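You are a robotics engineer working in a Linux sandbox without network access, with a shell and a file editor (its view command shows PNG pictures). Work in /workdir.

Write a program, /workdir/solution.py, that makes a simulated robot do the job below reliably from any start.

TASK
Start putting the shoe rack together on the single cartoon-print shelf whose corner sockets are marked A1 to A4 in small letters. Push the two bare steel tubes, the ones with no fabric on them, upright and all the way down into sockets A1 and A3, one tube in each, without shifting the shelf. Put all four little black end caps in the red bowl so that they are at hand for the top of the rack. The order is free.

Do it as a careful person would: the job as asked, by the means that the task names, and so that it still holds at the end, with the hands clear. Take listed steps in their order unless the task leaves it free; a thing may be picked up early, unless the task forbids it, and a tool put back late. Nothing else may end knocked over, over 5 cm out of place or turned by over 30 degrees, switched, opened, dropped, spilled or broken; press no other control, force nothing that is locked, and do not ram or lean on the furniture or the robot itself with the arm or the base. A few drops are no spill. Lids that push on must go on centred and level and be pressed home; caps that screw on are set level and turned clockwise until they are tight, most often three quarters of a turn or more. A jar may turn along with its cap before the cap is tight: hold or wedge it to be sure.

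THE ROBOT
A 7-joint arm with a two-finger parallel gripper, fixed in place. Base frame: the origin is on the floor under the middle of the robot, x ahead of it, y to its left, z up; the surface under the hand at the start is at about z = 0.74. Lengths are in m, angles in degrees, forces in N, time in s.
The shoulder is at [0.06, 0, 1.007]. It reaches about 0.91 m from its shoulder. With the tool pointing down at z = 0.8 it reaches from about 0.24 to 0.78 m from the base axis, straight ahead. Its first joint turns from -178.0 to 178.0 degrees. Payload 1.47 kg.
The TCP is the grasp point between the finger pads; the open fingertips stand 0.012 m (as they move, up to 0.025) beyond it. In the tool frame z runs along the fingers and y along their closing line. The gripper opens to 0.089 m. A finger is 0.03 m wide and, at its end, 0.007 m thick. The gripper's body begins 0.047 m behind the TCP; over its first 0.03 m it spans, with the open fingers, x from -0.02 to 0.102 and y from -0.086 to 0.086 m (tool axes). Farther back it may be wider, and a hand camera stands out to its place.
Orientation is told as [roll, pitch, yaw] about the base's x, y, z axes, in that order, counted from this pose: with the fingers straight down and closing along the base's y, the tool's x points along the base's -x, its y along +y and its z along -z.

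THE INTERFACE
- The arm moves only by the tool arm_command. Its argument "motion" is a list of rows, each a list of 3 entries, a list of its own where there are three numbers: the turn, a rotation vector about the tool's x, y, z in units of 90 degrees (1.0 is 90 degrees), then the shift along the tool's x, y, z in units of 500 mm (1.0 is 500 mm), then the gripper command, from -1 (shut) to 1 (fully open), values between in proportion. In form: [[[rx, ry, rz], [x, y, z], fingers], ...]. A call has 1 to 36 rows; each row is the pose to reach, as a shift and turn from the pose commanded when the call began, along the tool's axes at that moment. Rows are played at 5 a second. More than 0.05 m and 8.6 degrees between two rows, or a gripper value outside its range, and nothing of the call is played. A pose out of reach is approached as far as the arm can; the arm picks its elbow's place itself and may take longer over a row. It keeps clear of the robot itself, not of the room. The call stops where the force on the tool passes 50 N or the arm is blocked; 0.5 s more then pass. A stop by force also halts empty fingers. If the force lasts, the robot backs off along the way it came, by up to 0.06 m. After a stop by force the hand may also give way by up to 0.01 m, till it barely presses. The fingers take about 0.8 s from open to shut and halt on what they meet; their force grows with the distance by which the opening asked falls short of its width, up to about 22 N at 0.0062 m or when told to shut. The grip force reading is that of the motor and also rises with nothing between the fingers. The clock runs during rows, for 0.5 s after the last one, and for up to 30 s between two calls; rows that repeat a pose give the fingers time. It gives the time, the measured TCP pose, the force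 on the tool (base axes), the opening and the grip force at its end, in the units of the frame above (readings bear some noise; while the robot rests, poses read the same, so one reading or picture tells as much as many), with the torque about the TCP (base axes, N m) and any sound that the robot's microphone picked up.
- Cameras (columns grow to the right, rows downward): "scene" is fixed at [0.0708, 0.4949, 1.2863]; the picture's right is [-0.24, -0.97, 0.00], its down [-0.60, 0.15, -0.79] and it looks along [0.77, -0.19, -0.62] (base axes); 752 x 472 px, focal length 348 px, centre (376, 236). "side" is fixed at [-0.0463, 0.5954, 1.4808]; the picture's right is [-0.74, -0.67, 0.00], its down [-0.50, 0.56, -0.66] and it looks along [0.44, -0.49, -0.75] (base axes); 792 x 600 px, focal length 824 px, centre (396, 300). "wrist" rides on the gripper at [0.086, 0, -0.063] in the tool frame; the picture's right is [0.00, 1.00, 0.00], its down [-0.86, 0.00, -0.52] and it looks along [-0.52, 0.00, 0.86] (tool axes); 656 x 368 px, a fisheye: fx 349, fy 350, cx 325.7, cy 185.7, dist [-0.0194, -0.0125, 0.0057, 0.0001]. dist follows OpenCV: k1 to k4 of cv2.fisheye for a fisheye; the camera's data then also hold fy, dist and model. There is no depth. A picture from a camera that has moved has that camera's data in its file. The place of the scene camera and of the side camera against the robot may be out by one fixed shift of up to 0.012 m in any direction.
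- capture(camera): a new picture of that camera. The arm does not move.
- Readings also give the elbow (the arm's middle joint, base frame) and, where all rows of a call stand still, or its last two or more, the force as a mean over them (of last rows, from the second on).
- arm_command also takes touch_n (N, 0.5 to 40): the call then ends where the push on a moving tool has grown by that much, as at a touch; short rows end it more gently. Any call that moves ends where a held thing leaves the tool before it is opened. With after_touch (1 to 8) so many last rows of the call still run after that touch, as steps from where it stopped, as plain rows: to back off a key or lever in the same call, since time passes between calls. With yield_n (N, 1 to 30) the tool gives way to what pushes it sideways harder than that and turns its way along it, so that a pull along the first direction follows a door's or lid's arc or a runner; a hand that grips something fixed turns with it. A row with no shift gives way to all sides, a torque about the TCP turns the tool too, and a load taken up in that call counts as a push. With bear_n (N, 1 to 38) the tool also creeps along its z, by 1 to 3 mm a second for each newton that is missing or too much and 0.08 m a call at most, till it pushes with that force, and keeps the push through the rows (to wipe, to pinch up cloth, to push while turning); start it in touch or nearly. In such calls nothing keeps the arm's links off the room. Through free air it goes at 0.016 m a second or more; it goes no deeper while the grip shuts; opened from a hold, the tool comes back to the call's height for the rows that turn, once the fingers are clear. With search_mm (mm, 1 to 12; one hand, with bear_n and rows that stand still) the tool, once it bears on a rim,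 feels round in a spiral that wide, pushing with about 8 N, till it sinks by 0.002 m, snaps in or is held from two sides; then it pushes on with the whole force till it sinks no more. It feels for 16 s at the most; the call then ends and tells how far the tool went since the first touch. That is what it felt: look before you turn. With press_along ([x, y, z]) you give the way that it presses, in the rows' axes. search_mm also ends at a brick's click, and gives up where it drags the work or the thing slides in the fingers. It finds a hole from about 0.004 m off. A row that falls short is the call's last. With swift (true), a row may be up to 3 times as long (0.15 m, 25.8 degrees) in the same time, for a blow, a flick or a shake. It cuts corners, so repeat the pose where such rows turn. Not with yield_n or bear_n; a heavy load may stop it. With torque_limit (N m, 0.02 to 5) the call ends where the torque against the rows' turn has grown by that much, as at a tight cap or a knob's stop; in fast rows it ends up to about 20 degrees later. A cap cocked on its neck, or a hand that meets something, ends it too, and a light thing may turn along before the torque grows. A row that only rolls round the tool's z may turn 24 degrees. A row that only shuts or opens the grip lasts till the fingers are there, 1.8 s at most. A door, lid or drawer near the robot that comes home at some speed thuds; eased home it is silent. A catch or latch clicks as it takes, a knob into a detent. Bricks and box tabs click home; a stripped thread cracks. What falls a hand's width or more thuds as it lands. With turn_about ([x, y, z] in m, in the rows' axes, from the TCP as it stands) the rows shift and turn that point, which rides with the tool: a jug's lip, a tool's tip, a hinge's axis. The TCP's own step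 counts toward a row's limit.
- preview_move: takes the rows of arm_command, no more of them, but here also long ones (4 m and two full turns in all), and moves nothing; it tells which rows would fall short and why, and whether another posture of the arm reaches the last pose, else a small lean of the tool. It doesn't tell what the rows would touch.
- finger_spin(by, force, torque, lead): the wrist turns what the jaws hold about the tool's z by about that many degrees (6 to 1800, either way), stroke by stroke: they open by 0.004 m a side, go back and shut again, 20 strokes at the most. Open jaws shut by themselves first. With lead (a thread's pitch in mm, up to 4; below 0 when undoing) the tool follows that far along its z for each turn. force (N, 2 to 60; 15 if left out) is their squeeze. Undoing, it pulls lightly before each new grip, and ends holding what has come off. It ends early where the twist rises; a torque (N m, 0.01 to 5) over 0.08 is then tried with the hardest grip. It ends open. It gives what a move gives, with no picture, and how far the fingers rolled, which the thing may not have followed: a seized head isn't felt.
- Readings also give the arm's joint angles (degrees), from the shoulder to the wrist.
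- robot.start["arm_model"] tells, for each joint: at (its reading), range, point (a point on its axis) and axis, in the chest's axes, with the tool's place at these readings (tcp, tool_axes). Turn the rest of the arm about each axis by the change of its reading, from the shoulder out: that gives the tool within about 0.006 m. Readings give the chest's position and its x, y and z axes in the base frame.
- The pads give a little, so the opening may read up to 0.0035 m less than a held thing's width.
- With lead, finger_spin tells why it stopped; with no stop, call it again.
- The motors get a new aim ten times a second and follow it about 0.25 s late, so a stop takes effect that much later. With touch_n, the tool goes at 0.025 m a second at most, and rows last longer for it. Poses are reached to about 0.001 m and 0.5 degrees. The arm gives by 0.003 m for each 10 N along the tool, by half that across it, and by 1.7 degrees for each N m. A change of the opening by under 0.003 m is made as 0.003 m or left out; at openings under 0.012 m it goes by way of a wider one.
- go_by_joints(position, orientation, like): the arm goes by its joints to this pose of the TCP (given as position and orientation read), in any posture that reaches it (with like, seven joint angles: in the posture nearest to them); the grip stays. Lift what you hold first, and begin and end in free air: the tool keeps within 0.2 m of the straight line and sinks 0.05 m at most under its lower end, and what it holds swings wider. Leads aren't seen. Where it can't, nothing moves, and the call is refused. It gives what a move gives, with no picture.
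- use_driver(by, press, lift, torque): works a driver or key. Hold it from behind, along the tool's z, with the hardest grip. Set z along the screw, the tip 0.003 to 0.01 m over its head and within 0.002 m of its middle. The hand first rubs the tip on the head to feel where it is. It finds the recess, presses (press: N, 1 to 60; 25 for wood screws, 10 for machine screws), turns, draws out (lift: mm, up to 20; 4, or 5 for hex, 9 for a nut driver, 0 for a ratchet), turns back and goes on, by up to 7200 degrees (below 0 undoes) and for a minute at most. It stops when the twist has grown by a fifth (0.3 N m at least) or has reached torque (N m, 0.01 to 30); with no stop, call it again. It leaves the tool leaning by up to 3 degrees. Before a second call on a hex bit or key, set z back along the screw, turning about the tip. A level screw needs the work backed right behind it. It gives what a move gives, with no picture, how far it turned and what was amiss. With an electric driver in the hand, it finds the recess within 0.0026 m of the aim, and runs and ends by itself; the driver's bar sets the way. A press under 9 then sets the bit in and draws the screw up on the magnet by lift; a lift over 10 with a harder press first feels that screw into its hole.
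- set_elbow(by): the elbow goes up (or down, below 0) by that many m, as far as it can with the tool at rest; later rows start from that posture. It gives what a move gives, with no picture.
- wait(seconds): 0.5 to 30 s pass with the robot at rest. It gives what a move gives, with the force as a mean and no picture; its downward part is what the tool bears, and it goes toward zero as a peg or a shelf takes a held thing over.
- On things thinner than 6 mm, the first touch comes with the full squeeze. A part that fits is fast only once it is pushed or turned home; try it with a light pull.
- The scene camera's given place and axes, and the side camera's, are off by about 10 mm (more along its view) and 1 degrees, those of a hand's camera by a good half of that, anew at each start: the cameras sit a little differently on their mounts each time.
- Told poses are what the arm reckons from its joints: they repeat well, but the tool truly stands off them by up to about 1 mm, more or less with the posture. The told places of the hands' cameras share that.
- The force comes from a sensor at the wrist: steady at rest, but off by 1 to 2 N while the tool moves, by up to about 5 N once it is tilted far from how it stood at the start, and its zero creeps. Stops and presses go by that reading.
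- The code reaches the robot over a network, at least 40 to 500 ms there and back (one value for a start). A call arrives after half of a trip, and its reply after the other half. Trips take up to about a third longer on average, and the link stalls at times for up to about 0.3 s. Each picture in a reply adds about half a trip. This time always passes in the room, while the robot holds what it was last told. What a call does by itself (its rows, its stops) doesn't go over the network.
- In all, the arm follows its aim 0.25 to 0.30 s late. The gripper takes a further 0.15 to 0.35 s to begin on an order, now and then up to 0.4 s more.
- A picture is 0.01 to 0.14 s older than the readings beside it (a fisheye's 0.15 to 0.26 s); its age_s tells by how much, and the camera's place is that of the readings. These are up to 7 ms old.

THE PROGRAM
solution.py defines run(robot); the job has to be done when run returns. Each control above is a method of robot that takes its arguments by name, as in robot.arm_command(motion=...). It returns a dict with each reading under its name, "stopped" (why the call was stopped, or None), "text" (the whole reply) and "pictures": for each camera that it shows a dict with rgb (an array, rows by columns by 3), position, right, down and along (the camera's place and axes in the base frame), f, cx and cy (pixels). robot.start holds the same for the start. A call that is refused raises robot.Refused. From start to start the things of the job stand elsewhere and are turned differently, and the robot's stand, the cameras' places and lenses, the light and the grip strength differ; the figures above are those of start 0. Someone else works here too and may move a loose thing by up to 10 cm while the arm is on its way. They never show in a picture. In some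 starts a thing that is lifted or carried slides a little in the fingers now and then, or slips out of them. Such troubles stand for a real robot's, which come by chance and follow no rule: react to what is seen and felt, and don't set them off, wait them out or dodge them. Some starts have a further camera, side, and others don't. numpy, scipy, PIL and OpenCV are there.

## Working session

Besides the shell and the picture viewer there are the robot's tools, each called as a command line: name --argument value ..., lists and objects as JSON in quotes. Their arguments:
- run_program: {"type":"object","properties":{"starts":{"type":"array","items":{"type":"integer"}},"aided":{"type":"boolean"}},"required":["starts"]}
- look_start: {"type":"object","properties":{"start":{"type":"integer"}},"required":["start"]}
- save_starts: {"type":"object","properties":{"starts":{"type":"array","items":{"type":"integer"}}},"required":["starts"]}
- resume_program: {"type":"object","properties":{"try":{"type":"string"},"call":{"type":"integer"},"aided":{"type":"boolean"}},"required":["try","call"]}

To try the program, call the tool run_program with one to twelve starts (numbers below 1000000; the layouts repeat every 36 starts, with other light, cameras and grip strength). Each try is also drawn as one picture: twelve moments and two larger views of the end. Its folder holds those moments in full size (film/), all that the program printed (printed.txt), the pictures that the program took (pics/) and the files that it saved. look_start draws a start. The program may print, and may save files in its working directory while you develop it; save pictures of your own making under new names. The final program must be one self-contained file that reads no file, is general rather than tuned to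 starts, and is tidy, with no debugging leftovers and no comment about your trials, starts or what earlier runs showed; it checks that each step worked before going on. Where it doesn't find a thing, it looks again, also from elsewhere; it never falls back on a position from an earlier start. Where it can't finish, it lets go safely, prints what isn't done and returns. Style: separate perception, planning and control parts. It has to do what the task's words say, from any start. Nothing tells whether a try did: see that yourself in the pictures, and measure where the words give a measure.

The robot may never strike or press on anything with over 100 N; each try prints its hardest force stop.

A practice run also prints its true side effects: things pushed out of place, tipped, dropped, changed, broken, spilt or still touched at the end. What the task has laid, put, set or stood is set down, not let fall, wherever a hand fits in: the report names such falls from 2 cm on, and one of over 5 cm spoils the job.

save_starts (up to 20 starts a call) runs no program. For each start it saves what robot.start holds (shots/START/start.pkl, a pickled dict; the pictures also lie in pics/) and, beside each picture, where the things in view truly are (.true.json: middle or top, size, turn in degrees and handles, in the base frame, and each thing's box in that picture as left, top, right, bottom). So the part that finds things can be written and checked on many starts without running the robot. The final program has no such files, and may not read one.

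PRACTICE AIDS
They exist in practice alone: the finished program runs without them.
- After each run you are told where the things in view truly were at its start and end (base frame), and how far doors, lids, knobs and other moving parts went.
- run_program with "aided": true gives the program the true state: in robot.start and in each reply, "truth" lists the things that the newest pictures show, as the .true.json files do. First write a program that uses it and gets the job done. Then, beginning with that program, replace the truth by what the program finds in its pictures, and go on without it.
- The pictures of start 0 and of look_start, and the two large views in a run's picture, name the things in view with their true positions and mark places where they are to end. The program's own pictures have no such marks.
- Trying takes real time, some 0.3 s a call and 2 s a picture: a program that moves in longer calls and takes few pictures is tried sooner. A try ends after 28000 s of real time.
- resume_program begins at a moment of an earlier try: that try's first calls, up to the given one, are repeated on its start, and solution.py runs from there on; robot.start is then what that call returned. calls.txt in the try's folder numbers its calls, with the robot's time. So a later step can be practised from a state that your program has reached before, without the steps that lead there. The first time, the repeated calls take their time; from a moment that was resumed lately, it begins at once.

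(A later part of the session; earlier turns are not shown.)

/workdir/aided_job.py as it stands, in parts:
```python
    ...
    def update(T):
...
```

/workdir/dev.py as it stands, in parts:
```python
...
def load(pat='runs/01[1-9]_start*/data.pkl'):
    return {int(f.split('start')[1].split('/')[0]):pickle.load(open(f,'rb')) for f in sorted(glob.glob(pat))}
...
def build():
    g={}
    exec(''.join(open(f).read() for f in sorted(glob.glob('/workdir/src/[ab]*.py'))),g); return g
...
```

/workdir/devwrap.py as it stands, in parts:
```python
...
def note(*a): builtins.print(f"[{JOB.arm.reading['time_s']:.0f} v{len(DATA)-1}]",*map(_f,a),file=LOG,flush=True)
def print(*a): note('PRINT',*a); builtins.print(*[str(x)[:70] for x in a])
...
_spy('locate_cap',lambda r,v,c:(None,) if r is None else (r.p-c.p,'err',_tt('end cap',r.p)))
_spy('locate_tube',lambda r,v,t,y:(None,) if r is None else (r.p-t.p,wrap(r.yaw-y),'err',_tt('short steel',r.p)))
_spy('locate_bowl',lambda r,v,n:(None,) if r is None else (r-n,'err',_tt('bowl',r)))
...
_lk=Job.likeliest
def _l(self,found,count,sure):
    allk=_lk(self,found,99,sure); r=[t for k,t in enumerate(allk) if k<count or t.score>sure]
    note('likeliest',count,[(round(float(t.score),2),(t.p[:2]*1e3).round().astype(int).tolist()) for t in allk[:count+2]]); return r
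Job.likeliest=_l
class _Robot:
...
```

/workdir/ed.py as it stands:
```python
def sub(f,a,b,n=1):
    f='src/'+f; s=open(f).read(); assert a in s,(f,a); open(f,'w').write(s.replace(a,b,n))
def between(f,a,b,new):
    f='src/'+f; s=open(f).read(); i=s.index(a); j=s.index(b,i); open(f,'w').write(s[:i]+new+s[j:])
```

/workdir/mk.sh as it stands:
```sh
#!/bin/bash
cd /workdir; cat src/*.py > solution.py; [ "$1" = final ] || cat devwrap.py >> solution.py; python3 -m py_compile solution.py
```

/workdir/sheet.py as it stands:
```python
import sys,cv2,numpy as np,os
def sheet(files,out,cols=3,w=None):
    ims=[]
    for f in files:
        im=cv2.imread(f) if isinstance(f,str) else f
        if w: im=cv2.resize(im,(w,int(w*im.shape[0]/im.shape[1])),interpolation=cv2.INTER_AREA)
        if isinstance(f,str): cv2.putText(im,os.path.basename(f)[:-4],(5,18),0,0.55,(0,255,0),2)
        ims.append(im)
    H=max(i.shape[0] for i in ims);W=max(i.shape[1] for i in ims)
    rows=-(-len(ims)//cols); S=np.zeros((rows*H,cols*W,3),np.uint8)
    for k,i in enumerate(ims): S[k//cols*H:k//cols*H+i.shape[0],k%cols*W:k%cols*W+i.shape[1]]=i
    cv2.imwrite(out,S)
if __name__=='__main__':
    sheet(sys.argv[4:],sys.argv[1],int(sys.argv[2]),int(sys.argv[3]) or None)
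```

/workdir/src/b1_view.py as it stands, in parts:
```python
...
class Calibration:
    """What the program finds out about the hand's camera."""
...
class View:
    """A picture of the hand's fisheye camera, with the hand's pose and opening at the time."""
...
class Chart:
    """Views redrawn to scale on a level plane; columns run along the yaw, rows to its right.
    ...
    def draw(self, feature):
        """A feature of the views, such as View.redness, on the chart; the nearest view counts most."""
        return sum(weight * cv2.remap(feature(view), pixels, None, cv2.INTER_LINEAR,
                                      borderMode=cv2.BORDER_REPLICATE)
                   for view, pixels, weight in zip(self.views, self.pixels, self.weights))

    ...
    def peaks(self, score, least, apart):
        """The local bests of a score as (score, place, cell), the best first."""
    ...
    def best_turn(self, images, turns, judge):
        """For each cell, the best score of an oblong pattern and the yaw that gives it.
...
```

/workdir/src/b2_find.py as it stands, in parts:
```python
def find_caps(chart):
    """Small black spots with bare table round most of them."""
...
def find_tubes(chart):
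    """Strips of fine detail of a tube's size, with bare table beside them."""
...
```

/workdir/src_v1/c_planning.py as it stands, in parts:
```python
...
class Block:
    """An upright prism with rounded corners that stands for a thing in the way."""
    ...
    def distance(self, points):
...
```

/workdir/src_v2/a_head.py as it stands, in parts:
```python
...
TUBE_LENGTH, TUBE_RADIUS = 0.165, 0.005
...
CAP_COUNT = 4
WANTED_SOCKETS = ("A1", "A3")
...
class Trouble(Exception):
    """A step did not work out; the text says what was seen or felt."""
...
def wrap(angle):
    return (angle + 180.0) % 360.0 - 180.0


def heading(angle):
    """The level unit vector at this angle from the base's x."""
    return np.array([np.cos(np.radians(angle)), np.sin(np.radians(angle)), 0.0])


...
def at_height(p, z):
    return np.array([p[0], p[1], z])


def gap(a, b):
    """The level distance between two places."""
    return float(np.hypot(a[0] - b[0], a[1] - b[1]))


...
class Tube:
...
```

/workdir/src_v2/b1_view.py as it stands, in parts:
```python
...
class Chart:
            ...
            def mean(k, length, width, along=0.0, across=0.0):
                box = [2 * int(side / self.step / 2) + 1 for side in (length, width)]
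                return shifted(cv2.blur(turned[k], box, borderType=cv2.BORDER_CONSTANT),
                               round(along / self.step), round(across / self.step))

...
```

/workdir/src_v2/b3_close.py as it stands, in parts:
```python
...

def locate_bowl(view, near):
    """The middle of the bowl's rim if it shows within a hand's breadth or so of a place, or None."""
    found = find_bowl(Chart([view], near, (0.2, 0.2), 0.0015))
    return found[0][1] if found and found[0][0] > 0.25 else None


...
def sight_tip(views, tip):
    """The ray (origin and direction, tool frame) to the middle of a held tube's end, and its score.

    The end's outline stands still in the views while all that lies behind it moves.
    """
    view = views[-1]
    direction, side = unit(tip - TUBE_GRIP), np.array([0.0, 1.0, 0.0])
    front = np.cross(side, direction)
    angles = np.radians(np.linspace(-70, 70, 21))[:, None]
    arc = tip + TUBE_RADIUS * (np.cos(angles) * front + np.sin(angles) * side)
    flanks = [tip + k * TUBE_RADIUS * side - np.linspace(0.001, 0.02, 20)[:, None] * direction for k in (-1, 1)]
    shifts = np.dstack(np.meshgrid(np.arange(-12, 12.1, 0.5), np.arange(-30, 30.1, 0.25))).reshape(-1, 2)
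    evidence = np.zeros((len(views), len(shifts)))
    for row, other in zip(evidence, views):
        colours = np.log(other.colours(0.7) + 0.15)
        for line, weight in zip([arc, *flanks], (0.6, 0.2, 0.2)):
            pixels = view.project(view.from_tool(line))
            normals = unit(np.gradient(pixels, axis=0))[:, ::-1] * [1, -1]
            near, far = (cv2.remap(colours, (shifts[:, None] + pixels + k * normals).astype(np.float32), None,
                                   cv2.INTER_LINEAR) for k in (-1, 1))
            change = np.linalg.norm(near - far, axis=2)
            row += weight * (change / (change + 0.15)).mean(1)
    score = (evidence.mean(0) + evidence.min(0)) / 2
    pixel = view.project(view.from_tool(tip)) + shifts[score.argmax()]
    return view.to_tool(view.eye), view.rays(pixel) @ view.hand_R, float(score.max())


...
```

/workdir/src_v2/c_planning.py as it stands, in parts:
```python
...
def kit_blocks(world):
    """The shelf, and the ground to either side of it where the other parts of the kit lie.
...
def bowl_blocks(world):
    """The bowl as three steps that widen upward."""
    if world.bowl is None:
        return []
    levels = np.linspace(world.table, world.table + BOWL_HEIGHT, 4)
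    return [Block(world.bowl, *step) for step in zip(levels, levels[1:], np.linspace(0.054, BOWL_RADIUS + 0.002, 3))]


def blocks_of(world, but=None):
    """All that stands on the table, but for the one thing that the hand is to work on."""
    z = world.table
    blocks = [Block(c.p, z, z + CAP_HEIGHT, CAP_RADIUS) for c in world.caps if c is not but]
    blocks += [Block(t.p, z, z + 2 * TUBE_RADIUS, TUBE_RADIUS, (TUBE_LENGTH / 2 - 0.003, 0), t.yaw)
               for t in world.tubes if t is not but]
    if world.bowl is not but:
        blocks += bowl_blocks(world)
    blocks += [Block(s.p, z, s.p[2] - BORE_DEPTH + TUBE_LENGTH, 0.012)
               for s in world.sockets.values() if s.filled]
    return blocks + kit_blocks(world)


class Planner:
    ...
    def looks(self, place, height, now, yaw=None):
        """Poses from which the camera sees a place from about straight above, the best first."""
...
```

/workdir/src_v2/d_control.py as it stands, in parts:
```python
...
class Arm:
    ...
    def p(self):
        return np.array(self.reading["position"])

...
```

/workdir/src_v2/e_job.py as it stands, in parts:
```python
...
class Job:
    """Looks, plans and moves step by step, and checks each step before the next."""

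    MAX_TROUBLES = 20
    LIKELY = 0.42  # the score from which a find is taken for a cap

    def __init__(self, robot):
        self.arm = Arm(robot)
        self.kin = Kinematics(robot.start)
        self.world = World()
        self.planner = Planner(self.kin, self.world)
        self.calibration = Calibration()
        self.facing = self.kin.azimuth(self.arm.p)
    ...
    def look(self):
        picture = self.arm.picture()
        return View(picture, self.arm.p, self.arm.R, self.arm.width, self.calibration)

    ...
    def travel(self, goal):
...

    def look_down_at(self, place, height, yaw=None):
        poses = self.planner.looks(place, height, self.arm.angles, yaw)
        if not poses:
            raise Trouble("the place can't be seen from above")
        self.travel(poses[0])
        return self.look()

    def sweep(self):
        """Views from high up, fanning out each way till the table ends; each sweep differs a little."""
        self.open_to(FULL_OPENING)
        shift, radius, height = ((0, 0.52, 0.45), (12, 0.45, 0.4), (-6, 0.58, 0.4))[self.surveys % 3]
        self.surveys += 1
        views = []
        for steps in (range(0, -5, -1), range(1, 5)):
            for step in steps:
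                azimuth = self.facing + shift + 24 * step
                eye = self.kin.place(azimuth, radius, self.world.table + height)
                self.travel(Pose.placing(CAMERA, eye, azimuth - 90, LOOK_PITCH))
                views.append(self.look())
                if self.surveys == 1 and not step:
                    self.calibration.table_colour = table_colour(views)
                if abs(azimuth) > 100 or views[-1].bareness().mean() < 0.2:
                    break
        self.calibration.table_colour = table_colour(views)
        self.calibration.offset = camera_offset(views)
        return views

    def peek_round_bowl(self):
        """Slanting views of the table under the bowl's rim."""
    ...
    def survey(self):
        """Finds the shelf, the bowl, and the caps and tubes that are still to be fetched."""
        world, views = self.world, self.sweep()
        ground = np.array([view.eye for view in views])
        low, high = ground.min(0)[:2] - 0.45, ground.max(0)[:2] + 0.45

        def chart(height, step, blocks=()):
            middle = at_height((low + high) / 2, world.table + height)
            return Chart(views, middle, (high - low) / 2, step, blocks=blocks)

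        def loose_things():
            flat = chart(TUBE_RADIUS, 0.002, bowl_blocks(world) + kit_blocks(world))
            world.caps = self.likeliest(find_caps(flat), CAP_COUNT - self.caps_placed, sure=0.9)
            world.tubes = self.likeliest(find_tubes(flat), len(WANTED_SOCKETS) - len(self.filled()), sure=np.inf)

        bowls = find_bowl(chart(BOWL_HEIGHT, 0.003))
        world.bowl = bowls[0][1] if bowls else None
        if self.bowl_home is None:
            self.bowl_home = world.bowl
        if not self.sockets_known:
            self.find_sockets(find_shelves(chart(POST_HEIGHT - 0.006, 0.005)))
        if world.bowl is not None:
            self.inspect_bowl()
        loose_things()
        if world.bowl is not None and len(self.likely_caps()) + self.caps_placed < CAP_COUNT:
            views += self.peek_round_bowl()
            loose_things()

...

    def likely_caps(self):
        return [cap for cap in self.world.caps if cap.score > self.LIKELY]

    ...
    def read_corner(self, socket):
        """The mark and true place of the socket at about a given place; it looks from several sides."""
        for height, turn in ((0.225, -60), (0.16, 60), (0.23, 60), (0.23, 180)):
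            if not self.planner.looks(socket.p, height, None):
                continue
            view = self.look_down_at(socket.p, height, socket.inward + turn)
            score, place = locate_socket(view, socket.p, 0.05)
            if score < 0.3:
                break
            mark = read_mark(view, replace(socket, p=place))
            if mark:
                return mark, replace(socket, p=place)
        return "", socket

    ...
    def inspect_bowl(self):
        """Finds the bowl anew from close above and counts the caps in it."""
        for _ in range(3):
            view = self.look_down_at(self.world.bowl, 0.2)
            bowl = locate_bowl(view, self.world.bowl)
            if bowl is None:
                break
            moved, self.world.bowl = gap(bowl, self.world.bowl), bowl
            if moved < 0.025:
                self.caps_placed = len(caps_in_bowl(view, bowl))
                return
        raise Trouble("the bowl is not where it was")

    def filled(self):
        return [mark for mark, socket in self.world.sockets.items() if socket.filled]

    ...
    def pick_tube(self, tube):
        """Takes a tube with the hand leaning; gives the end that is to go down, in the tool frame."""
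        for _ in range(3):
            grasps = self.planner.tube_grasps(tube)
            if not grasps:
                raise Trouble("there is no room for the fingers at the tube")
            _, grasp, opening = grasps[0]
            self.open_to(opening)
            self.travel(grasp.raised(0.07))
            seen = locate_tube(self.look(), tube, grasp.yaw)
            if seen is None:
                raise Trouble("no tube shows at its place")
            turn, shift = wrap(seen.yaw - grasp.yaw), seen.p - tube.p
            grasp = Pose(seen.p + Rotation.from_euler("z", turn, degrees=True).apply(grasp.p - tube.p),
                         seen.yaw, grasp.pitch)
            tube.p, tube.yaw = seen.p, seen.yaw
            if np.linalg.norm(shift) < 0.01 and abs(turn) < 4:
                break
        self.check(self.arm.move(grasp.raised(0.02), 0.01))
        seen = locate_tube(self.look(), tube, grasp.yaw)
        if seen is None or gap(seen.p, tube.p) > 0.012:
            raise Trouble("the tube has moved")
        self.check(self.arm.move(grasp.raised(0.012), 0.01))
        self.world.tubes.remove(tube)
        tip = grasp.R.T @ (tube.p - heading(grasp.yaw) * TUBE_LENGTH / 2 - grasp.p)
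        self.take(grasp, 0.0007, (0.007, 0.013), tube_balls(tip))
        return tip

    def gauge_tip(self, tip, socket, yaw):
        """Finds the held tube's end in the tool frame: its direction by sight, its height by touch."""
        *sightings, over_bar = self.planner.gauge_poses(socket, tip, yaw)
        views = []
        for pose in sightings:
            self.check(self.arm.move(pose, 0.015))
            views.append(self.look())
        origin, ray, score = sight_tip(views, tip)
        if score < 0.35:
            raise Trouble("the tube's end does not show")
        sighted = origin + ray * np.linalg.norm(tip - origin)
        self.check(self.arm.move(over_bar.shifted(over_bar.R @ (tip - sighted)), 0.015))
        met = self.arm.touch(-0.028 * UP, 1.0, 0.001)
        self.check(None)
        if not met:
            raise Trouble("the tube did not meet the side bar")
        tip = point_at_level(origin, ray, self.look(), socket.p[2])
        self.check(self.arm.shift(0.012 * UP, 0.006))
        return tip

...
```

View /workdir/view/a.png

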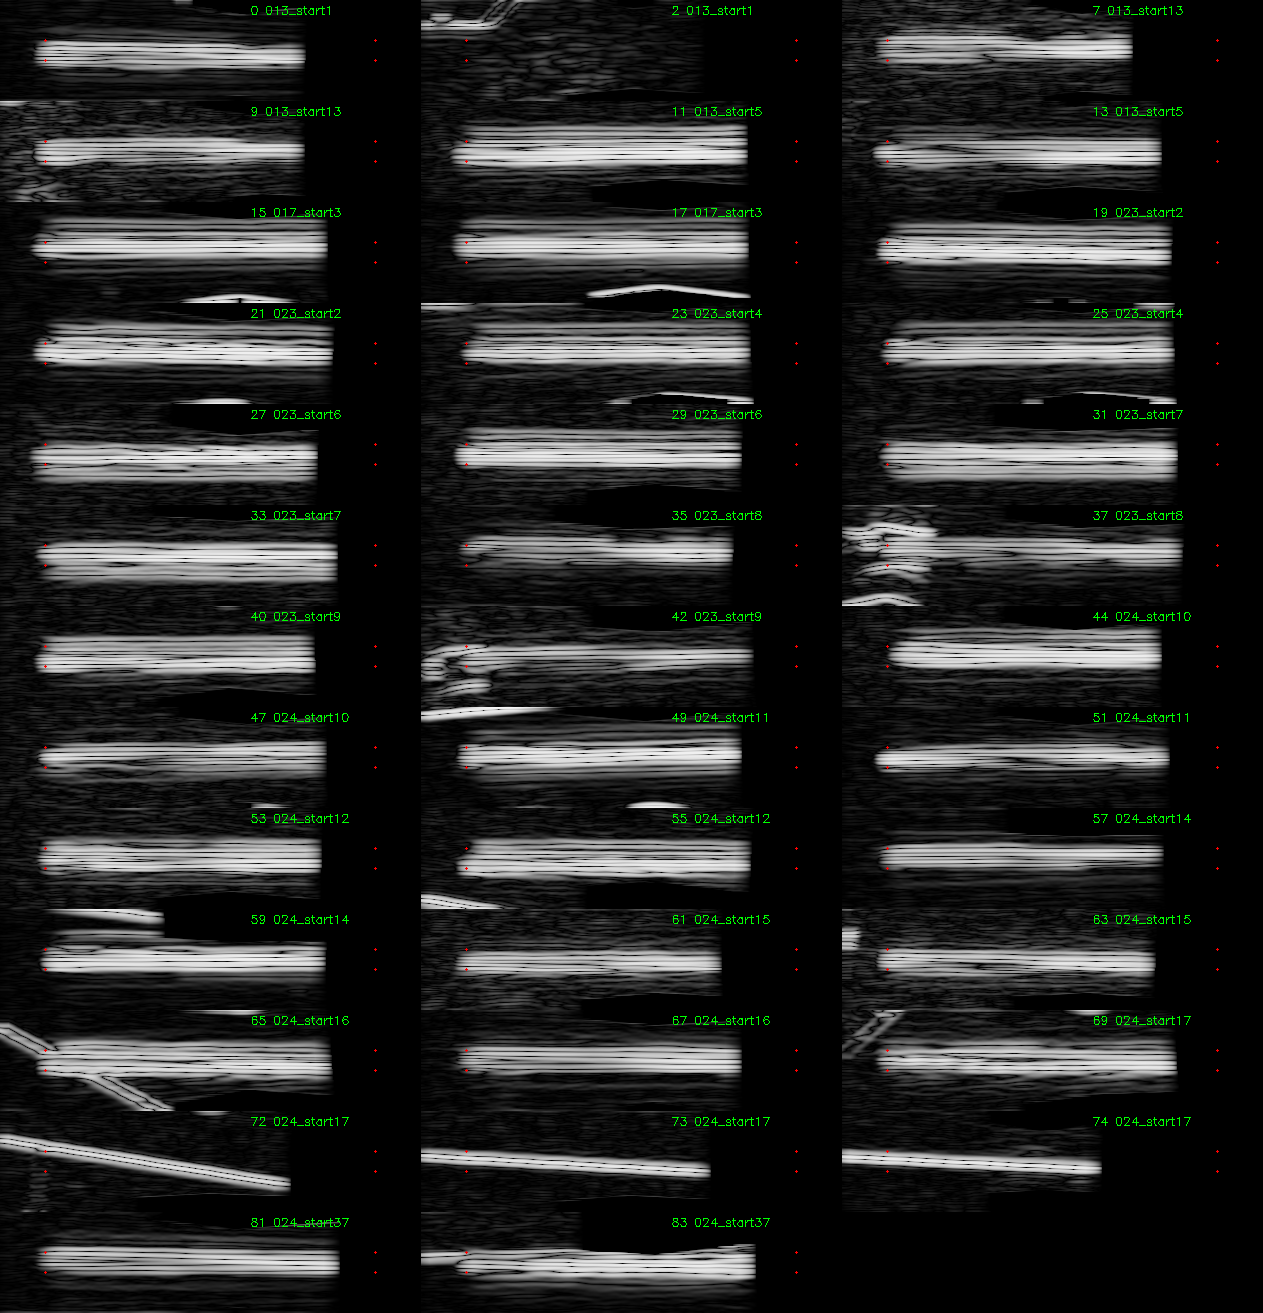

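```bash
cd /workdir; cat > t_loc.py <<'E'
from dev import *
import sys
G=build(); globals().update(G)
def locate_tube(view, tube, yaw):
    near = tube.p - heading(yaw) * TUBE_LENGTH / 2
    chart = Chart([view], near, (0.14, 0.045), 0.0007, yaw)
    length, width, box = 0.11, 2 * TUBE_RADIUS, chart.box
    def judge(streaks):
        body = np.abs(box(streaks, 0.03, 0.0))
        halves = [box(body, length, 0.004, length / 2, k * 0.003) for k in (-1, 1)]
        inside, beyond = (box(streaks, 0.014, 0.0, k * 0.007) for k in (1, -1))
        farther = box(streaks, 0.03, 0.0, 0.025)
        end = box(farther * (inside - beyond), 0.0, width) / (box(farther ** 2, 0.0, width) + 0.02)
        judge.parts=halves,end
        return (np.min(halves, 0)+np.mean(halves,0))/2 * (A+np.minimum(end, B))
    light = cv2.GaussianBlur(np.log(chart.draw(View.brightness) + 0.1), (0, 0), 0.9)
    bend = cv2.Sobel(light, -1, 0, 2) * cv2.erode(chart.seen, np.ones((7, 7)))
    score, yaws = chart.best_turn([bend / (np.abs(bend) + C)], np.arange(-10, 10.1, 0.5), judge)
    for best, end, cell in chart.peaks(score * (np.linalg.norm(chart.places - near, axis=2) < 0.025), 0.0, 0.05):
        return Tube(end + heading(yaws[cell]) * (TUBE_LENGTH / 2 + 0.002), yaws[cell], best)
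A,B,C=map(float,sys.argv[1:4])
D=pickle.load(open('tubeset.pkl','rb')); rng=np.random.default_rng(0); R=[]; F=[]
for k,d in enumerate(D):
    v=View(d['pic'],d['p'],d['R'],d['w'],Calibration(d['off'],d['col']))
    t=min(d['T'],key=lambda t:gap(t['centre'],d['p']))
    false=gap(t['centre'],d['p'])>.1
    if false: t=dict(centre=at_height(d['p'],.745),yaw=d['yaw'])
    yaw=t['yaw']+180*(abs(wrap(t['yaw']-d['yaw']))>90); c=np.array(t['centre'])
    g=Tube(c+rng.uniform(-.012,.012)*heading(yaw)+rng.uniform(-.006,.006)*heading(yaw+90),yaw+rng.uniform(-5,5),0)
    r=locate_tube(v,g,g.yaw)
    row=(k,r.score,(r.p-c)@heading(yaw)*1e3,(r.p-c)@heading(yaw+90)*1e3,wrap(r.yaw-yaw))
    (F if false else R).append(row)
R=np.array(R); np.set_printoptions(precision=2)
print('mean',R.mean(0)[1:],'sd',R.std(0)[1:],'lowest',np.sort(R[:,1])[:6],'false',np.array(F)[:,1])
for r in R:
    if abs(r[2])>5 or abs(r[3])>4 or abs(r[4])>2.5: print(r)
E
python3 t_loc.py 0.5 1 0.08 > /tmp/o1 & python3 t_loc.py 1.0 1 0.15 >/tmp/o2; wait; cat /tmp/o1 /tmp/o2
```

```text
mean [ 0.69  3.37 -0.04 -0.09] sd [0.07 5.66 2.   1.21] lowest [0.54 0.56 0.57 0.57 0.57 0.57] false [0.12 0.5  0.51 0.5 ]
[ 3.    0.72 -2.4  -4.   -1.97]
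[ 4.    0.67 22.33 -1.54  2.3 ]
[ 5.    0.66 -1.64 -3.52 -2.59]
[13.    0.63 11.79 -2.42 -1.78]
[15.    0.69 14.03  2.5   2.23]
[16.    0.62  4.41  7.37  0.87]
[17.    0.69 14.33  0.27 -2.41]
[19.    0.75 13.78 -0.51  1.52]
[21.    0.78 10.86 -0.05  1.72]
[23.    0.66 17.13  0.58  2.27]
[28.    0.73 -1.89 -4.22  1.61]
[29.    0.73 16.4  -0.18  2.29]
[32.    0.72  5.22 -2.78  0.4 ]
[35.    0.56 16.55  1.56 -0.19]
[36.    0.57 -0.01  4.26 -0.86]
[42.    0.61 10.7   1.12  0.25]
[44.    0.81  5.88 -0.62 -2.12]
[45.    0.77  6.27 -0.31 -0.23]
[46.    0.73  5.3  -0.99 -0.47]
[49.    0.73 13.81  1.44  3.3 ]
[50.    0.64 13.6   1.25  3.29]
[55.    0.71  0.8  -4.86 -0.87]
[67.    0.59 15.17 -0.95  0.95]
[75.    0.57 14.02 -1.05  1.14]
[79.    0.54  9.38  0.94 -2.11]
mean [ 0.77  3.21  0.24 -0.03] sd [0.1  5.2  1.92 1.1 ] lowest [0.57 0.59 0.59 0.6  0.61 0.62] false [0.1  0.53 0.55 0.54]
[ 4.    0.78 22.33 -1.54  2.3 ]
[ 5.    0.72 13.17 -2.49  0.41]
[13.    0.7  12.49 -2.44 -1.78]
[16.    0.72 14.46  3.82  2.87]
[21.    0.89 10.86 -0.05  1.72]
[23.    0.71 17.13  0.58  2.27]
[24.    0.89  7.57  4.05 -0.  ]
[28.    0.8  -1.89 -4.22  1.61]
[29.    0.82 16.4  -0.18  2.29]
[32.    0.82  5.22 -2.78  0.4 ]
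[35.    0.59 16.55  1.56 -0.19]
[42.    0.6  10.    1.17  0.25]
[44.    0.95  6.58 -0.64 -2.12]
[45.    0.9   7.64  0.38 -0.73]
[46.    0.84  5.31 -0.22  0.53]
[48.    0.67  1.43  4.32  0.93]
[49.    0.82 14.51  1.48  3.3 ]
[50.    0.7  13.6   1.25  3.29]
[55.    0.78  1.49 -4.81 -0.87]
[67.    0.64  5.57  0.86 -0.55]
[75.    0.62 10.05  1.22  0.14]
```

```bash
cd /workdir; python3 - <<'E'
s=open('t_loc.py').read()
a=s.index('    def judge'); b=s.index('    light =')
s=s[:a]+'''    def judge(streaks):
        long, short = (np.abs(box(streaks, side, 0.0)) for side in (0.04, 0.008))
        halves = [box(long, length, 0.004, length / 2, k * 0.003) for k in (-1, 1)]
        inside, beyond = (box(short, 0.016, width, k * 0.008) for k in (1, -1))
        end = (inside - beyond) / (box(short, 0.03, width, 0.02) + 0.1)
        return (np.min(halves, 0)+np.mean(halves,0))/2 * (A+np.minimum(end, B))
'''+s[b:]
open('t_loc.py','w').write(s)
E
python3 t_loc.py 0.5 1 0.08 > /tmp/o1 & python3 t_loc.py 0.5 1 0.2 >/tmp/o2; wait; cat /tmp/o1 /tmp/o2
```

```text
mean [ 0.58  1.57 -0.26  0.11] sd [0.08 1.88 2.46 0.76] lowest [0.31 0.38 0.42 0.42 0.44 0.45] false [0.08 0.21 0.29 0.27]
[ 3.    0.51  1.47 -5.6   0.03]
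[ 4.    0.52  2.81 -5.28  0.3 ]
[ 5.    0.54  0.59 -5.38  0.41]
[ 6.    0.53 -2.75 -4.95  0.28]
[18.    0.66  0.25  4.87 -0.5 ]
[24.    0.73  4.07  4.05 -0.  ]
[26.    0.58  5.06 -0.85  1.08]
[27.    0.61  0.05 -5.44  0.36]
[28.    0.63 -0.49 -4.17  1.61]
[31.    0.65  2.19 -4.17  0.57]
[33.    0.66  3.84 -4.78 -0.18]
[38.    0.42  0.6   4.32 -0.21]
[44.    0.71  7.28 -0.67 -2.12]
[45.    0.68  6.24  2.6   1.27]
[46.    0.65  6.   -0.99 -0.47]
[55.    0.6   1.49 -4.81 -0.87]
[75.    0.44  5.15  1.51  0.14]
[84.    0.56  2.64 -4.3  -0.14]
[85.    0.55 -0.05 -5.13 -0.13]
mean [0.41 1.71 0.19 0.05] sd [0.07 1.92 2.3  0.75] lowest [0.2  0.25 0.27 0.28 0.28 0.29] false [0.04 0.15 0.19 0.17]
[ 3.    0.33  1.47 -5.6   0.03]
[ 5.    0.35  0.59 -5.38  0.41]
[ 6.    0.36 -2.75 -4.95  0.28]
[16.    0.38  1.63  5.75 -0.13]
[28.    0.44 -0.49 -4.17  1.61]
[38.    0.27 -0.79  4.21 -0.21]
[44.    0.54  7.28 -0.67 -2.12]
[45.    0.51  7.64  0.38 -0.73]
[46.    0.48  6.01 -0.21  0.53]
[48.    0.36  2.13  4.27  0.93]
[55.    0.44  2.19 -4.77 -0.87]
[75.    0.29  5.15  1.51  0.14]
[85.    0.39 -0.05 -5.13 -0.13]
```

```bash
cd /workdir; python3 - <<'E'
s=open('t_loc.py').read()
a=s.index('    def judge'); b=s.index('    light =')
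s=s[:a]+'''    def judge(streaks):
        long, short = (np.abs(box(streaks, side, 0.0)) for side in (0.04, 0.008))
        band = box(long, length, W, length / 2) - FL*np.mean([box(long, length, 0.003, length / 2, k * 0.008) for k in (-1,1)],0)
        inside, beyond = (box(short, 0.016, width, k * 0.008) for k in (1, -1))
        end = (inside - beyond) / (box(short, 0.03, width, 0.02) + 0.1)
        return band * (A+np.minimum(end, B))
'''+s[b:]
s=s.replace('(0, 0), 0.9)','(0, 0), SG)').replace('A,B,C=map(float,sys.argv[1:4])','A,B,C,W,FL,SG=map(float,sys.argv[1:7])')
s=s.replace("for r in R:\n","for r in R[:0]:\n")
s+="print(sys.argv[1:],np.sort(np.abs(R[:,3]))[-8:])\n"
open('t_loc.py','w').write(s)
E
(python3 t_loc.py 0.5 1 0.08 0.01 0 0.9; python3 t_loc.py 0.5 1 0.08 0.01 0.5 0.9; python3 t_loc.py 0.5 1 0.04 0.01 0.5 0.9; python3 t_loc.py 0.5 1 0.08 0.012 0.5 0.5)  > /tmp/o1 & (python3 t_loc.py 0.5 1 0.08 0.01 1 0.9; python3 t_loc.py 0.5 1 0.08 0.01 .5 0.5;python3 t_loc.py 0.5 1 0.2 0.01 .5 0.5; python3 t_loc.py 0.5 1 0.08 0.008 .5 0.5) >/tmp/o2; wait; cat /tmp/o1 /tmp/o2
```

```text
mean [ 0.58  1.49 -0.03 -0.01] sd [0.08 1.85 2.21 0.68] lowest [0.34 0.39 0.4  0.42 0.43 0.44] false [0.08 0.21 0.29 0.26]
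['0.5', '1', '0.08', '0.01', '0', '0.9'] [4.07 4.3  4.35 4.39 4.57 4.8  5.02 5.38]
mean [ 0.44  1.51  0.02 -0.06] sd [0.06 1.8  2.2  0.69] lowest [0.28 0.31 0.32 0.34 0.35 0.35] false [0.07 0.2  0.28 0.25]
['0.5', '1', '0.08', '0.01', '0.5', '0.9'] [4.38 4.56 4.56 4.81 4.91 5.29 5.38 5.61]
mean [ 0.48  1.52  0.   -0.11] sd [0.06 1.87 2.36 0.72] lowest [0.33 0.36 0.36 0.36 0.38 0.38] false [0.1  0.24 0.33 0.3 ]
['0.5', '1', '0.04', '0.01', '0.5', '0.9'] [4.56 4.61 4.81 4.97 5.25 5.38 5.61 5.73]
mean [ 0.44  1.33 -0.27 -0.08] sd [0.06 1.81 2.15 0.65] lowest [0.31 0.34 0.34 0.35 0.35 0.35] false [0.08 0.18 0.26 0.21]
['0.5', '1', '0.08', '0.012', '0.5', '0.5'] [3.48 3.51 4.25 5.38 5.8  5.87 6.04 6.18]
mean [ 0.31  1.72 -0.07 -0.14] sd [0.06 1.85 2.31 0.82] lowest [0.19 0.2  0.21 0.21 0.22 0.22] false [0.06 0.19 0.28 0.24]
['0.5', '1', '0.08', '0.01', '1', '0.9'] [4.17 4.17 5.07 5.32 5.37 5.46 6.14 6.75]
mean [ 0.45  1.52 -0.15 -0.14] sd [0.06 1.82 2.16 0.67] lowest [0.32 0.34 0.36 0.36 0.36 0.37] false [0.09 0.2  0.28 0.23]
['0.5', '1', '0.08', '0.01', '.5', '0.5'] [3.58 4.03 4.17 4.56 5.3  5.38 5.5  5.76]
mean [ 0.37  1.64 -0.09 -0.12] sd [0.06 1.84 2.09 0.62] lowest [0.23 0.25 0.27 0.28 0.28 0.28] false [0.05 0.15 0.21 0.17]
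['0.5', '1', '0.2', '0.01', '.5', '0.5'] [3.51 3.58 4.17 4.56 5.12 5.34 5.38 5.44]
mean [ 0.48  1.46 -0.38 -0.14] sd [0.07 1.76 2.26 0.63] lowest [0.36 0.36 0.38 0.38 0.39 0.39] false [0.1  0.22 0.35 0.29]
['0.5', '1', '0.08', '0.008', '.5', '0.5'] [4.43 4.44 4.5  4.77 5.06 5.38 5.5  5.99]
```

```bash
cd /workdir; python3 - <<'E'
s=open('t_loc.py').read()
a=s.index('    def judge'); b=s.index('    light =')
s=s[:a]+'''    def judge(streaks):
        long, short = (np.abs(box(streaks, side, 0.0)) for side in (0.04, 0.008))
        sides = np.array([box(long, length, 0.003, length / 2, k * W) for k in (-1,1)])
        band = (box(long, length, width, length / 2) + FL*sides.min(0))/(1+FL)
        inside, beyond = (box(short, 0.016, width, k * 0.008) for k in (1, -1))
        end = (inside - beyond) / (box(short, 0.03, width, 0.02) + 0.1)
        return band * (A+np.minimum(end, B))
'''+s[b:]
s=s.replace("np.sort(R[:,1])[:6]","np.sort(R[:,1])[:6],R[np.argsort(R[:,1])[:6],0]")
open('t_loc.py','w').write(s)
E
(python3 t_loc.py 0.5 1 0.08 0.004 1 0.5; python3 t_loc.py 0.2 1 0.08 0.004 1 0.5; python3 t_loc.py 0.2 1 0.08 0.004 0 0.5)  > /tmp/o1 & (python3 t_loc.py 0.5 1 0.08 0.005 1 0.5; python3 t_loc.py 0.2 1 0.08 0.005 .5 0.5;python3 t_loc.py 0.2 1 0.05 0.004 1 0.5) >/tmp/o2; wait; cat /tmp/o1 /tmp/o2
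```

```text
mean [ 0.55  1.46 -0.19  0.02] sd [0.08 1.83 2.17 0.73] lowest [0.33 0.39 0.39 0.42 0.42 0.43] [42. 37. 38. 79. 80. 83.] false [0.09 0.18 0.2  0.18]
['0.5', '1', '0.08', '0.004', '1', '0.5'] [3.78 3.9  3.98 4.07 4.11 4.17 4.25 4.41]
mean [ 0.4   1.31 -0.25  0.05] sd [0.06 1.82 2.19 0.76] lowest [0.22 0.27 0.28 0.28 0.28 0.29] [42. 37. 38. 80. 79. 83.] false [0.06 0.1  0.11 0.09]
['0.2', '1', '0.08', '0.004', '1', '0.5'] [3.98 4.11 4.17 4.25 4.27 4.39 4.41 4.8 ]
mean [ 0.43  1.36 -0.2  -0.06] sd [0.06 1.84 2.3  0.61] lowest [0.26 0.31 0.31 0.31 0.32 0.33] [42. 37. 80. 79. 38. 83.] false [0.07 0.12 0.16 0.11]
['0.2', '1', '0.08', '0.004', '0', '0.5'] [4.3  4.61 4.99 5.06 5.13 5.27 5.39 5.44]
mean [ 0.53  1.4  -0.04  0.04] sd [0.08 1.79 1.95 0.77] lowest [0.32 0.37 0.38 0.41 0.41 0.41] [42. 37. 38. 79. 35. 83.] false [0.09 0.16 0.18 0.15]
['0.5', '1', '0.08', '0.005', '1', '0.5'] [3.36 3.51 3.55 3.58 3.9  4.05 4.17 5.47]
mean [ 0.4   1.35 -0.13  0.01] sd [0.06 1.77 2.05 0.72] lowest [0.23 0.27 0.28 0.29 0.29 0.29] [42. 37. 83. 38. 79. 80.] false [0.06 0.1  0.12 0.09]
['0.2', '1', '0.08', '0.005', '.5', '0.5'] [3.68 3.73 3.98 4.17 4.53 4.99 5.06 5.44]
mean [ 0.43  1.4  -0.24  0.08] sd [0.06 1.84 2.23 0.76] lowest [0.26 0.3  0.3  0.31 0.32 0.33] [42. 80. 37. 38. 79. 83.] false [0.07 0.11 0.12 0.1 ]
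['0.2', '1', '0.05', '0.004', '1', '0.5'] [4.11 4.18 4.32 4.39 4.41 4.53 4.8  4.99]
```

```bash
cd /workdir; sed -n 84,135p runs/024_start17/log.txt | cut -c1-200; grep -h point_at_level runs/02[34]*/log.txt | cut -c1-150
```

```text
[523 v55] locate_tube [-12.6  -8.7   0. ] 7.0000 err [-15.1  -3.9]
[527 v56] locate_tube [ 1.  -0.9  0. ] -8.0000 err [-14.1  -4.8]
[530 v57] locate_tube [-1.7  0.3  0. ] 1.0000 err [-15.8  -4.5]
[533 v58] locate_tube [8.6 1.1 0. ] 6.0000 err [-7.2 -3.5]
[537 v58] touch 1.5000 True from 0.7812 to 0.7681 F [-1.5, -0.5, 0.9] w 0.0316
[550 v59] locate_socket 0.8184 [-2.4 -1.5  0. ] err [-1.1  1.1]
[559 v62] sight_tip 0.4688 [335.6  88. ] [341.7  75.3]
[568 v62] touch 1.0000 True from 0.8856 to 0.8586 F [0.7, 1.0, 1.6] w 0.0100
[569 v63] point_at_level [52.7 -3.2 61.3] -58.7103 c [-17.8   0.3  18.5] true c [-18.1  -0.5  16.1] tilt 90 foot 0.778
[573 v64] locate_socket 0.7551 [-1.8  0.6  0. ] err [-2.9  1.7]
[578 v64] touch 2.0000 True from 0.8583 to 0.8504 F [0.6, 1.5, 3.3] w 0.0100
[578 v64] probe False 0.0044
[580 v64] touch 12.0000 True from 0.8504 to 0.8497 F [0.3, 1.9, 3.3] w 0.0100
[580 v64] push 0.0050 3.3000
[580 v64] MOVED short ste [633. 458. 842.] call 371 arm_command [646.8  50.5 837.2]
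[580 v64] MOVED A-marked  [765. 257. 759.] call 371 arm_command [646.8  50.5 837.2]
[582 v64] touch 8.7000 False from 0.8497 to 0.8372 F [0.4, 1.7, 2.4] w 0.0100
[582 v64] push 0.0177 2.4000
[593 v67] sight_tip 0.5211 [337.5 113.8] [335.5  89. ]
[596 v67] MOVED short ste [634. 460. 842.] call 383 arm_command [679.2  53.5 832. ]
[596 v67] MOVED A-marked  [765. 259. 759.] call 383 arm_command [679.2  53.5 832. ]
[602 v67] touch 1.0000 False from 0.8604 to 0.8320 F [0.7, 1.5, 1.9] w 0.0100
[602 v67] PRINT Looking again, as the tube did not meet the side bar.
[618 v67] touch 2.0000 True from 0.8342 to 0.7695 F [-1.0, -0.2, 1.5] w 0.0100
[661 v74] camera_offset [-2.1 -7.3  4.8]
[671 v75] locate_bowl [ 0.  -1.5  0. ] err [0.9 1.3]
[671 v75] caps_in_bowl 4 [ 16.8  14.7  15.4 -11.2 -11.9  14.7 -13.3 -13.3]
[671 v75] likeliest 0 [(0.32, [433, 635]), (0.28, [309, -155])]
[671 v75] likeliest 1 [(0.46, [393, 213]), (0.41, [601, 83]), (0.4, [599, 409])]
[691 v76] locate_tube [-3.2  0.2  0. ] -1.5000 err [-6.3 -0.1]
[696 v77] locate_tube [ 5.2 -0.4  0. ] -0.5000 err [-1.  -0.5]
[699 v77] touch 1.5000 True from 0.7810 to 0.7682 F [-1.3, -0.3, 1.0] w 0.0316
[712 v78] locate_socket 0.8148 [1.8 2.7 0. ] err [-0.1  0.4]
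[721 v81] sight_tip 0.6228 [342.9  87.2] [341.5  73.9]
[728 v81] touch 1.0000 True from 0.8857 to 0.8689 F [0.9, 1.0, 1.6] w 0.0100
[729 v82] point_at_level [47.   0.5 81.5] -44.7927 c [-11.1   0.   22.9] true c [-11.3   0.   23.9] tilt 90 foot 0.778
[733 v83] locate_socket 0.7198 [-0.3  0.   0. ] err [-0.4  0.4]
[743 v83] touch 2.0000 False from 0.8718 to 0.8636 F [0.7, 0.9, 1.2] w 0.0100
[743 v83] probe False 0.0053
[745 v83] touch 12.0000 False from 0.8636 to 0.8546 F [1.1, 1.0, 6.0] w 0.0100
[745 v83] push 0.0141 6.0000
[747 v83] touch 6.0000 True from 0.8546 to 0.8509 F [1.0, 1.4, 1.8] w 0.0100
[747 v83] push 0.0179 1.8000
[747 v83] MOVED short ste [669.  38. 843.] call 476 arm_command [648.2  50.4 850.9]
[762 v83] touch 2.0000 True from 0.9640 to 0.9495 F [-0.3, 0.1, 0.9] w 0.0000
[762 v83] top before -0.0005 0
[762 v83] MOVED short ste [671.  38. 842.] call 484 arm_command [672.5  38.9 948.9]
[766 v83] touch 18.0000 True from 0.9495 to 0.9489 F [-0.6, 0.0, 1.6] w 0.0000
[766 v83] top after -0.0011
[774 v84] locate_bowl [ 0.  -1.5  0. ] err [ 0.9 -0.2]
[774 v84] caps_in_bowl 4 [ 16.8  15.4 -13.3 -12.6  15.4 -11.2 -11.9  15.4]
[774 v84] PRINT Done: the tubes stand in A1 and A3 and the caps are in the bowl.
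[376 v41] point_at_level [47.2  0.2 85.9] -42.8061 c [-8.9  0.  25.4] true c [-8.7  0.5 25.8] tilt 93 foot 0.778
[473 v49] point_at_level [52.3 -0.2 83. ] -46.4705 c [-7.6 -0.  26.2] true c [-7.5 -0.1 26.9] tilt 90 foot 0.778
[268 v33] point_at_level [52.9  0.4 86.9] -45.0194 c [-5.4  0.  28.6] true c [-5.2  0.6 29.1] tilt 90 foot 0.778
[355 v41] point_at_level [53.4  1.5 87.6] -44.8807 c [-4.9  0.2 29.2] true c [-4.4  0.  29.4] tilt 90 foot 0.778
[374 v40] point_at_level [51.9 -0.3 81.5] -47.0557 c [-8.5 -0.  25.3] true c [-7.7  1.3 25.1] tilt 89 foot 0.778
[476 v48] point_at_level [54.5 -0.3 82.6] -47.6490 c [-6.5 -0.  27. ] true c [-5.9  1.5 27. ] tilt 89 foot 0.778
[281 v32] point_at_level [51.9  0.9 84.7] -45.5207 c [-7.   0.1 26.9] true c [-7.   0.6 27.6] tilt 90 foot 0.778
[371 v40] point_at_level [53.3  0.7 85. ] -46.0361 c [-6.1  0.1 27.7] true c [-5.5  0.5 27.8] tilt 90 foot 0.778
[426 v44] point_at_level [43.7  0.8 82.4] -42.6860 c [-12.2  -0.   21.8] true c [-12.7  -0.2  21.5] tilt 90 foot 0.778
[524 v53] point_at_level [51.2  0.7 86.5] -44.4251 c [-6.5  0.1 27.6] true c [-5.9 -0.1 27.7] tilt 90 foot 0.778
[298 v33] point_at_level [51.4 -2.2 85.2] -45.0851 c [-7.  -0.2 27. ] true c [-6.5 -0.5 27.2] tilt 90 foot 0.778
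[379 v41] point_at_level [51.3 -0.9 86. ] -44.6815 c [-6.7 -0.1 27.4] true c [-6.5 -0.2 27.9] tilt 90 foot 0.778
[342 v35] point_at_level [52.4  2.2 91.6] -42.7598 c [-3.6  0.3 31.1] true c [-2.6  0.2 30.7] tilt 92 foot 0.778
[443 v43] point_at_level [49.   0.9 89.8] -42.0091 c [-6.2  0.1 28.5] true c [-6.4 -0.4 29.2] tilt 92 foot 0.778
[388 v41] point_at_level [52.2 -0.4 85.6] -45.2768 c [-6.4 -0.  27.5] true c [-5.9 -0.6 27.7] tilt 91 foot 0.778
[485 v49] point_at_level [51.8 -0.8 85.5] -45.1614 c [-6.7 -0.1 27.3] true c [-6.  -0.4 27.3] tilt 91 foot 0.778
[328 v40] point_at_level [51.  -2.7 87. ] -44.1209 c [-6.4 -0.2 27.8] true c [-5.6  0.1 27.6] tilt 90 foot 0.778
[416 v48] point_at_level [51.7  0.6 85.8] -44.9507 c [-6.5  0.1 27.5] true c [-5.8 -0.7 27.5] tilt 90 foot 0.778
[280 v32] point_at_level [51.7  0.6 86.5] -44.6255 c [-6.3  0.1 27.8] true c [-6.6 -0.3 28.8] tilt 90 foot 0.778
[361 v40] point_at_level [51.7  0.9 89. ] -43.5473 c [-5.2  0.1 29.2] true c [-4.5  0.6 29.2] tilt 90 foot 0.778
[281 v33] point_at_level [53.8 -1.  84.2] -46.6223 c [-6.2 -0.1 27.5] true c [-6.   0.7 28. ] tilt 90 foot 0.778
[361 v41] point_at_level [53.7 -0.8 83.8] -46.7526 c [-6.4 -0.1 27.3] true c [-5.5  1.  27.1] tilt 90 foot 0.778
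[403 v49] point_at_level [53.6  0.8 83.8] -46.7129 c [-6.4  0.1 27.3] true c [-6.4 -1.  27.9] tilt 90 foot 0.778
[491 v57] point_at_level [53.9 -0.1 82.8] -47.2972 c [-6.7 -0.  26.9] true c [-5.  -0.2 25.8] tilt 92 foot 0.778
[372 v42] point_at_level [51.4 -0.4 85.1] -45.1065 c [-7.1 -0.  26.9] true c [-7.4 -0.1 27.9] tilt 90 foot 0.778
[569 v63] point_at_level [52.7 -3.2 61.3] -58.7103 c [-17.8   0.3  18.5] true c [-18.1  -0.5  16.1] tilt 90 foot 0.778
[729 v82] point_at_level [47.   0.5 81.5] -44.7927 c [-11.1   0.   22.9] true c [-11.3   0.   23.9] tilt 90 foot 0.778
[420 v47] point_at_level [52.6 -1.5 85.7] -45.4062 c [-6.2 -0.1 27.7] true c [-6.6 -0.5 28.9] tilt 90 foot 0.778
[588 v64] point_at_level [51.5  0.  84.1] -45.6673 c [-7.5  0.  26.4] true c [-6.8 -0.4 26.4] tilt 90 foot 0.778
```

```bash
cd /workdir; python3 - <<'E'
from ed import *
between('b3_close.py','def locate_tube(','def locate_bowl(','''def locate_tube(view, tube, yaw):
    """The tube that shows at about the place of a given one, or None.

    Steel shows as a band of lengthwise streaks; the end is sought from which it runs along the yaw.
    """
    near = tube.p - heading(yaw) * TUBE_LENGTH / 2
    chart = Chart([view], near, (0.14, 0.045), 0.0007, yaw)
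    length, width, box = 0.11, 2 * TUBE_RADIUS, chart.box

    def judge(streaks):
        long, short = (np.abs(box(streaks, side, 0.0)) for side in (0.04, 0.008))
        edges = [box(long, length, 0.003, length / 2, k * TUBE_RADIUS) for k in (-1, 1)]
        inside, beyond = (box(short, 0.016, width, k * 0.008) for k in (1, -1))
        end = np.minimum((inside - beyond) / (box(short, 0.03, width, 0.02) + 0.1), 1.0)
        return (box(long, length, width, length / 2) + np.min(edges, 0)) / 2 * (0.3 + end)

    light = cv2.GaussianBlur(np.log(chart.draw(View.brightness) + 0.1), (0, 0), 0.5)
    bend = cv2.Sobel(light, -1, 0, 2) * cv2.erode(chart.seen, np.ones((7, 7)))
    score, yaws = chart.best_turn([bend / (np.abs(bend) + 0.06)], np.arange(-10, 10.1, 0.5), judge)
    for best, end, cell in chart.peaks(score * (np.linalg.norm(chart.places - near, axis=2) < 0.025), 0.19, 0.05):
        return Tube(end + heading(yaws[cell]) * (TUBE_LENGTH / 2 + 0.001), yaws[cell], best)
    return None


''')
sub('b3_close.py','np.arange(-30, 30.1, 0.25)','np.arange(-40, 40.1, 0.25)')
between('e_job.py','        def loose_things():','        bowls = find_bowl','''        def ground_chart():
            return chart(TUBE_RADIUS, 0.002, bowl_blocks(world) + kit_blocks(world))

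''')
between('e_job.py','        loose_things()\n        if world.bowl','    def likely_caps','''        self.choose_caps(find_caps(ground_chart()))
        if world.bowl is not None and len(self.likely_caps()) + self.caps_placed < CAP_COUNT:
            views += self.peek_round_bowl()
            self.choose_caps(find_caps(ground_chart()))
        self.choose_tubes(find_tubes(ground_chart()))

    def likeliest(self, found):
        """The finds within reach, the likeliest first.

        Finds count less far from the sockets, and where a thing was sought in vain.
        """
        front = np.mean([socket.p for socket in self.world.sockets.values()], 0)
        for thing in found:
            thing.score *= np.interp(gap(thing.p, front), (0.5, 0.7), (1.0, 0.5))
            thing.score *= 0.7 ** sum(gap(thing.p, place) < 0.03 for place in self.letdowns)
        return sorted((thing for thing in found if 0.22 < gap(thing.p, self.kin.shoulder) < 0.8
                       and all(block.distance(thing.p) > 0.005 for block in kit_blocks(self.world))),
                      key=lambda thing: -thing.score)

    def choose_caps(self, found):
        """Keeps as many finds as caps are missing, and all sure ones."""
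        self.world.caps = [cap for rank, cap in enumerate(self.likeliest(found))
                           if rank < CAP_COUNT - self.caps_placed or cap.score > self.SURE]

    def choose_tubes(self, found):
        """Looks at the likeliest finds from close above till as many tubes as are missing are proved."""
        tubes = self.world.tubes = []
        for tube in self.likeliest(found)[:8]:
            if len(tubes) + len(self.filled()) == len(WANTED_SOCKETS):
                break
            if any(tube_block(other).distance(tube.p) < 0.012 for other in tubes):
                continue
            view = self.look_down_at(tube.p, 0.2)
            ends = [locate_tube(view, tube, tube.yaw + turn) for turn in (0, 180)] if view else []
            if any(ends):
                tubes.append(max(filter(None, ends), key=lambda seen: seen.score))
            else:
                self.letdowns.append(tube.p)

''')
sub('e_job.py','''    LIKELY = 0.42  # the score from which a find is taken for a cap''','''    LIKELY, SURE = 0.42, 0.9  # the scores from which a find is taken for a cap''')
between('e_job.py','    def look_down_at(','    def sweep(','''    def look_down_at(self, place, height, yaw=None):
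        """A view of a place from above, or None if the camera can't get there."""
        for pose in self.planner.looks(place, height, self.arm.angles, yaw)[:1]:
            self.travel(pose)
            return self.look()
        return None

''')
sub('e_job.py','''            if not self.planner.looks(socket.p, height, None):
                continue
            view = self.look_down_at(socket.p, height, socket.inward + turn)
''','''            view = self.look_down_at(socket.p, height, socket.inward + turn)
            if view is None:
                continue
''')
sub('e_job.py','''            bowl = locate_bowl(view, self.world.bowl)
            if bowl is None:
                break
            moved, self.world.bowl = gap(bowl, self.world.bowl), bowl
            if moved < 0.025:''','''            bowl = view and locate_bowl(view, self.world.bowl)
            if bowl is None:
                break
            moved, self.world.bowl = gap(bowl, self.world.bowl), bowl
            if moved < 0.025:''')
sub('e_job.py','''        if seen is None or gap(seen.p, tube.p) > 0.012:
            raise Trouble("the tube has moved")''','''        if seen is None or gap(seen.p, tube.p) > 0.01 or abs(wrap(seen.yaw - tube.yaw)) > 5:
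            raise Trouble("the tube has moved")''')
sub('e_job.py','''    def gauge_tip(self, tip, socket, yaw):
        """Finds''','''    def gauge_tip(self, tip, socket, yaw):
        """Measures the held tube's end till it is found about where it was thought to be."""
        for _ in range(4):
            thought, tip = tip, self.measure_tip(tip, socket, yaw)
            if np.linalg.norm(tip - thought) < 0.008:
                return tip
        raise Trouble("the tube's end could not be made out")

    def measure_tip(self, tip, socket, yaw):
        """Finds''')
sub('c_planning.py','''    blocks += [Block(t.p, z, z + 2 * TUBE_RADIUS, TUBE_RADIUS, (TUBE_LENGTH / 2 - 0.003, 0), t.yaw)
               for t in world.tubes if t is not but]
''','''    blocks += [tube_block(t) for t in world.tubes if t is not but]
''')
sub('c_planning.py','''def blocks_of(world''','''def tube_block(tube):
    z = tube.p[2]
    return Block(tube.p, z - TUBE_RADIUS, z + TUBE_RADIUS, TUBE_RADIUS, (TUBE_LENGTH / 2 - 0.003, 0), tube.yaw)


def blocks_of(world''')
s=open('devwrap.py').read()
a=s.index('def _l(self'); b=s.index('Job.likeliest=_l')
s=s[:a]+'''def _l(self,found):
    r=_lk(self,found)
    note('likeliest',[(round(float(t.score),2),(t.p[:2]*1e3).round().astype(int).tolist()) for t in r[:6]]); return r
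'''+s[b:]
s=s.replace("(r.p-t.p,wrap(r.yaw-y),'err'","(r.score,r.p-t.p,wrap(r.yaw-y),'err'")
open('devwrap.py','w').write(s)
E
./mk.sh; sed -n '/def survey/,/def likeliest/p' src/e_job.py
```

```text
    def survey(self):
        """Finds the shelf, the bowl, and the caps and tubes that are still to be fetched."""
        world, views = self.world, self.sweep()
        ground = np.array([view.eye for view in views])
        low, high = ground.min(0)[:2] - 0.45, ground.max(0)[:2] + 0.45

        def chart(height, step, blocks=()):
            middle = at_height((low + high) / 2, world.table + height)
            return Chart(views, middle, (high - low) / 2, step, blocks=blocks)

        def ground_chart():
            return chart(TUBE_RADIUS, 0.002, bowl_blocks(world) + kit_blocks(world))

        bowls = find_bowl(chart(BOWL_HEIGHT, 0.003))
        world.bowl = bowls[0][1] if bowls else None
        if self.bowl_home is None:
            self.bowl_home = world.bowl
        if not self.sockets_known:
            self.find_sockets(find_shelves(chart(POST_HEIGHT - 0.006, 0.005)))
        if world.bowl is not None:
            self.inspect_bowl()
        self.choose_caps(find_caps(ground_chart()))
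        if world.bowl is not None and len(self.likely_caps()) + self.caps_placed < CAP_COUNT:
            views += self.peek_round_bowl()
            self.choose_caps(find_caps(ground_chart()))
        self.choose_tubes(find_tubes(ground_chart()))

    def likeliest(self, found):
```

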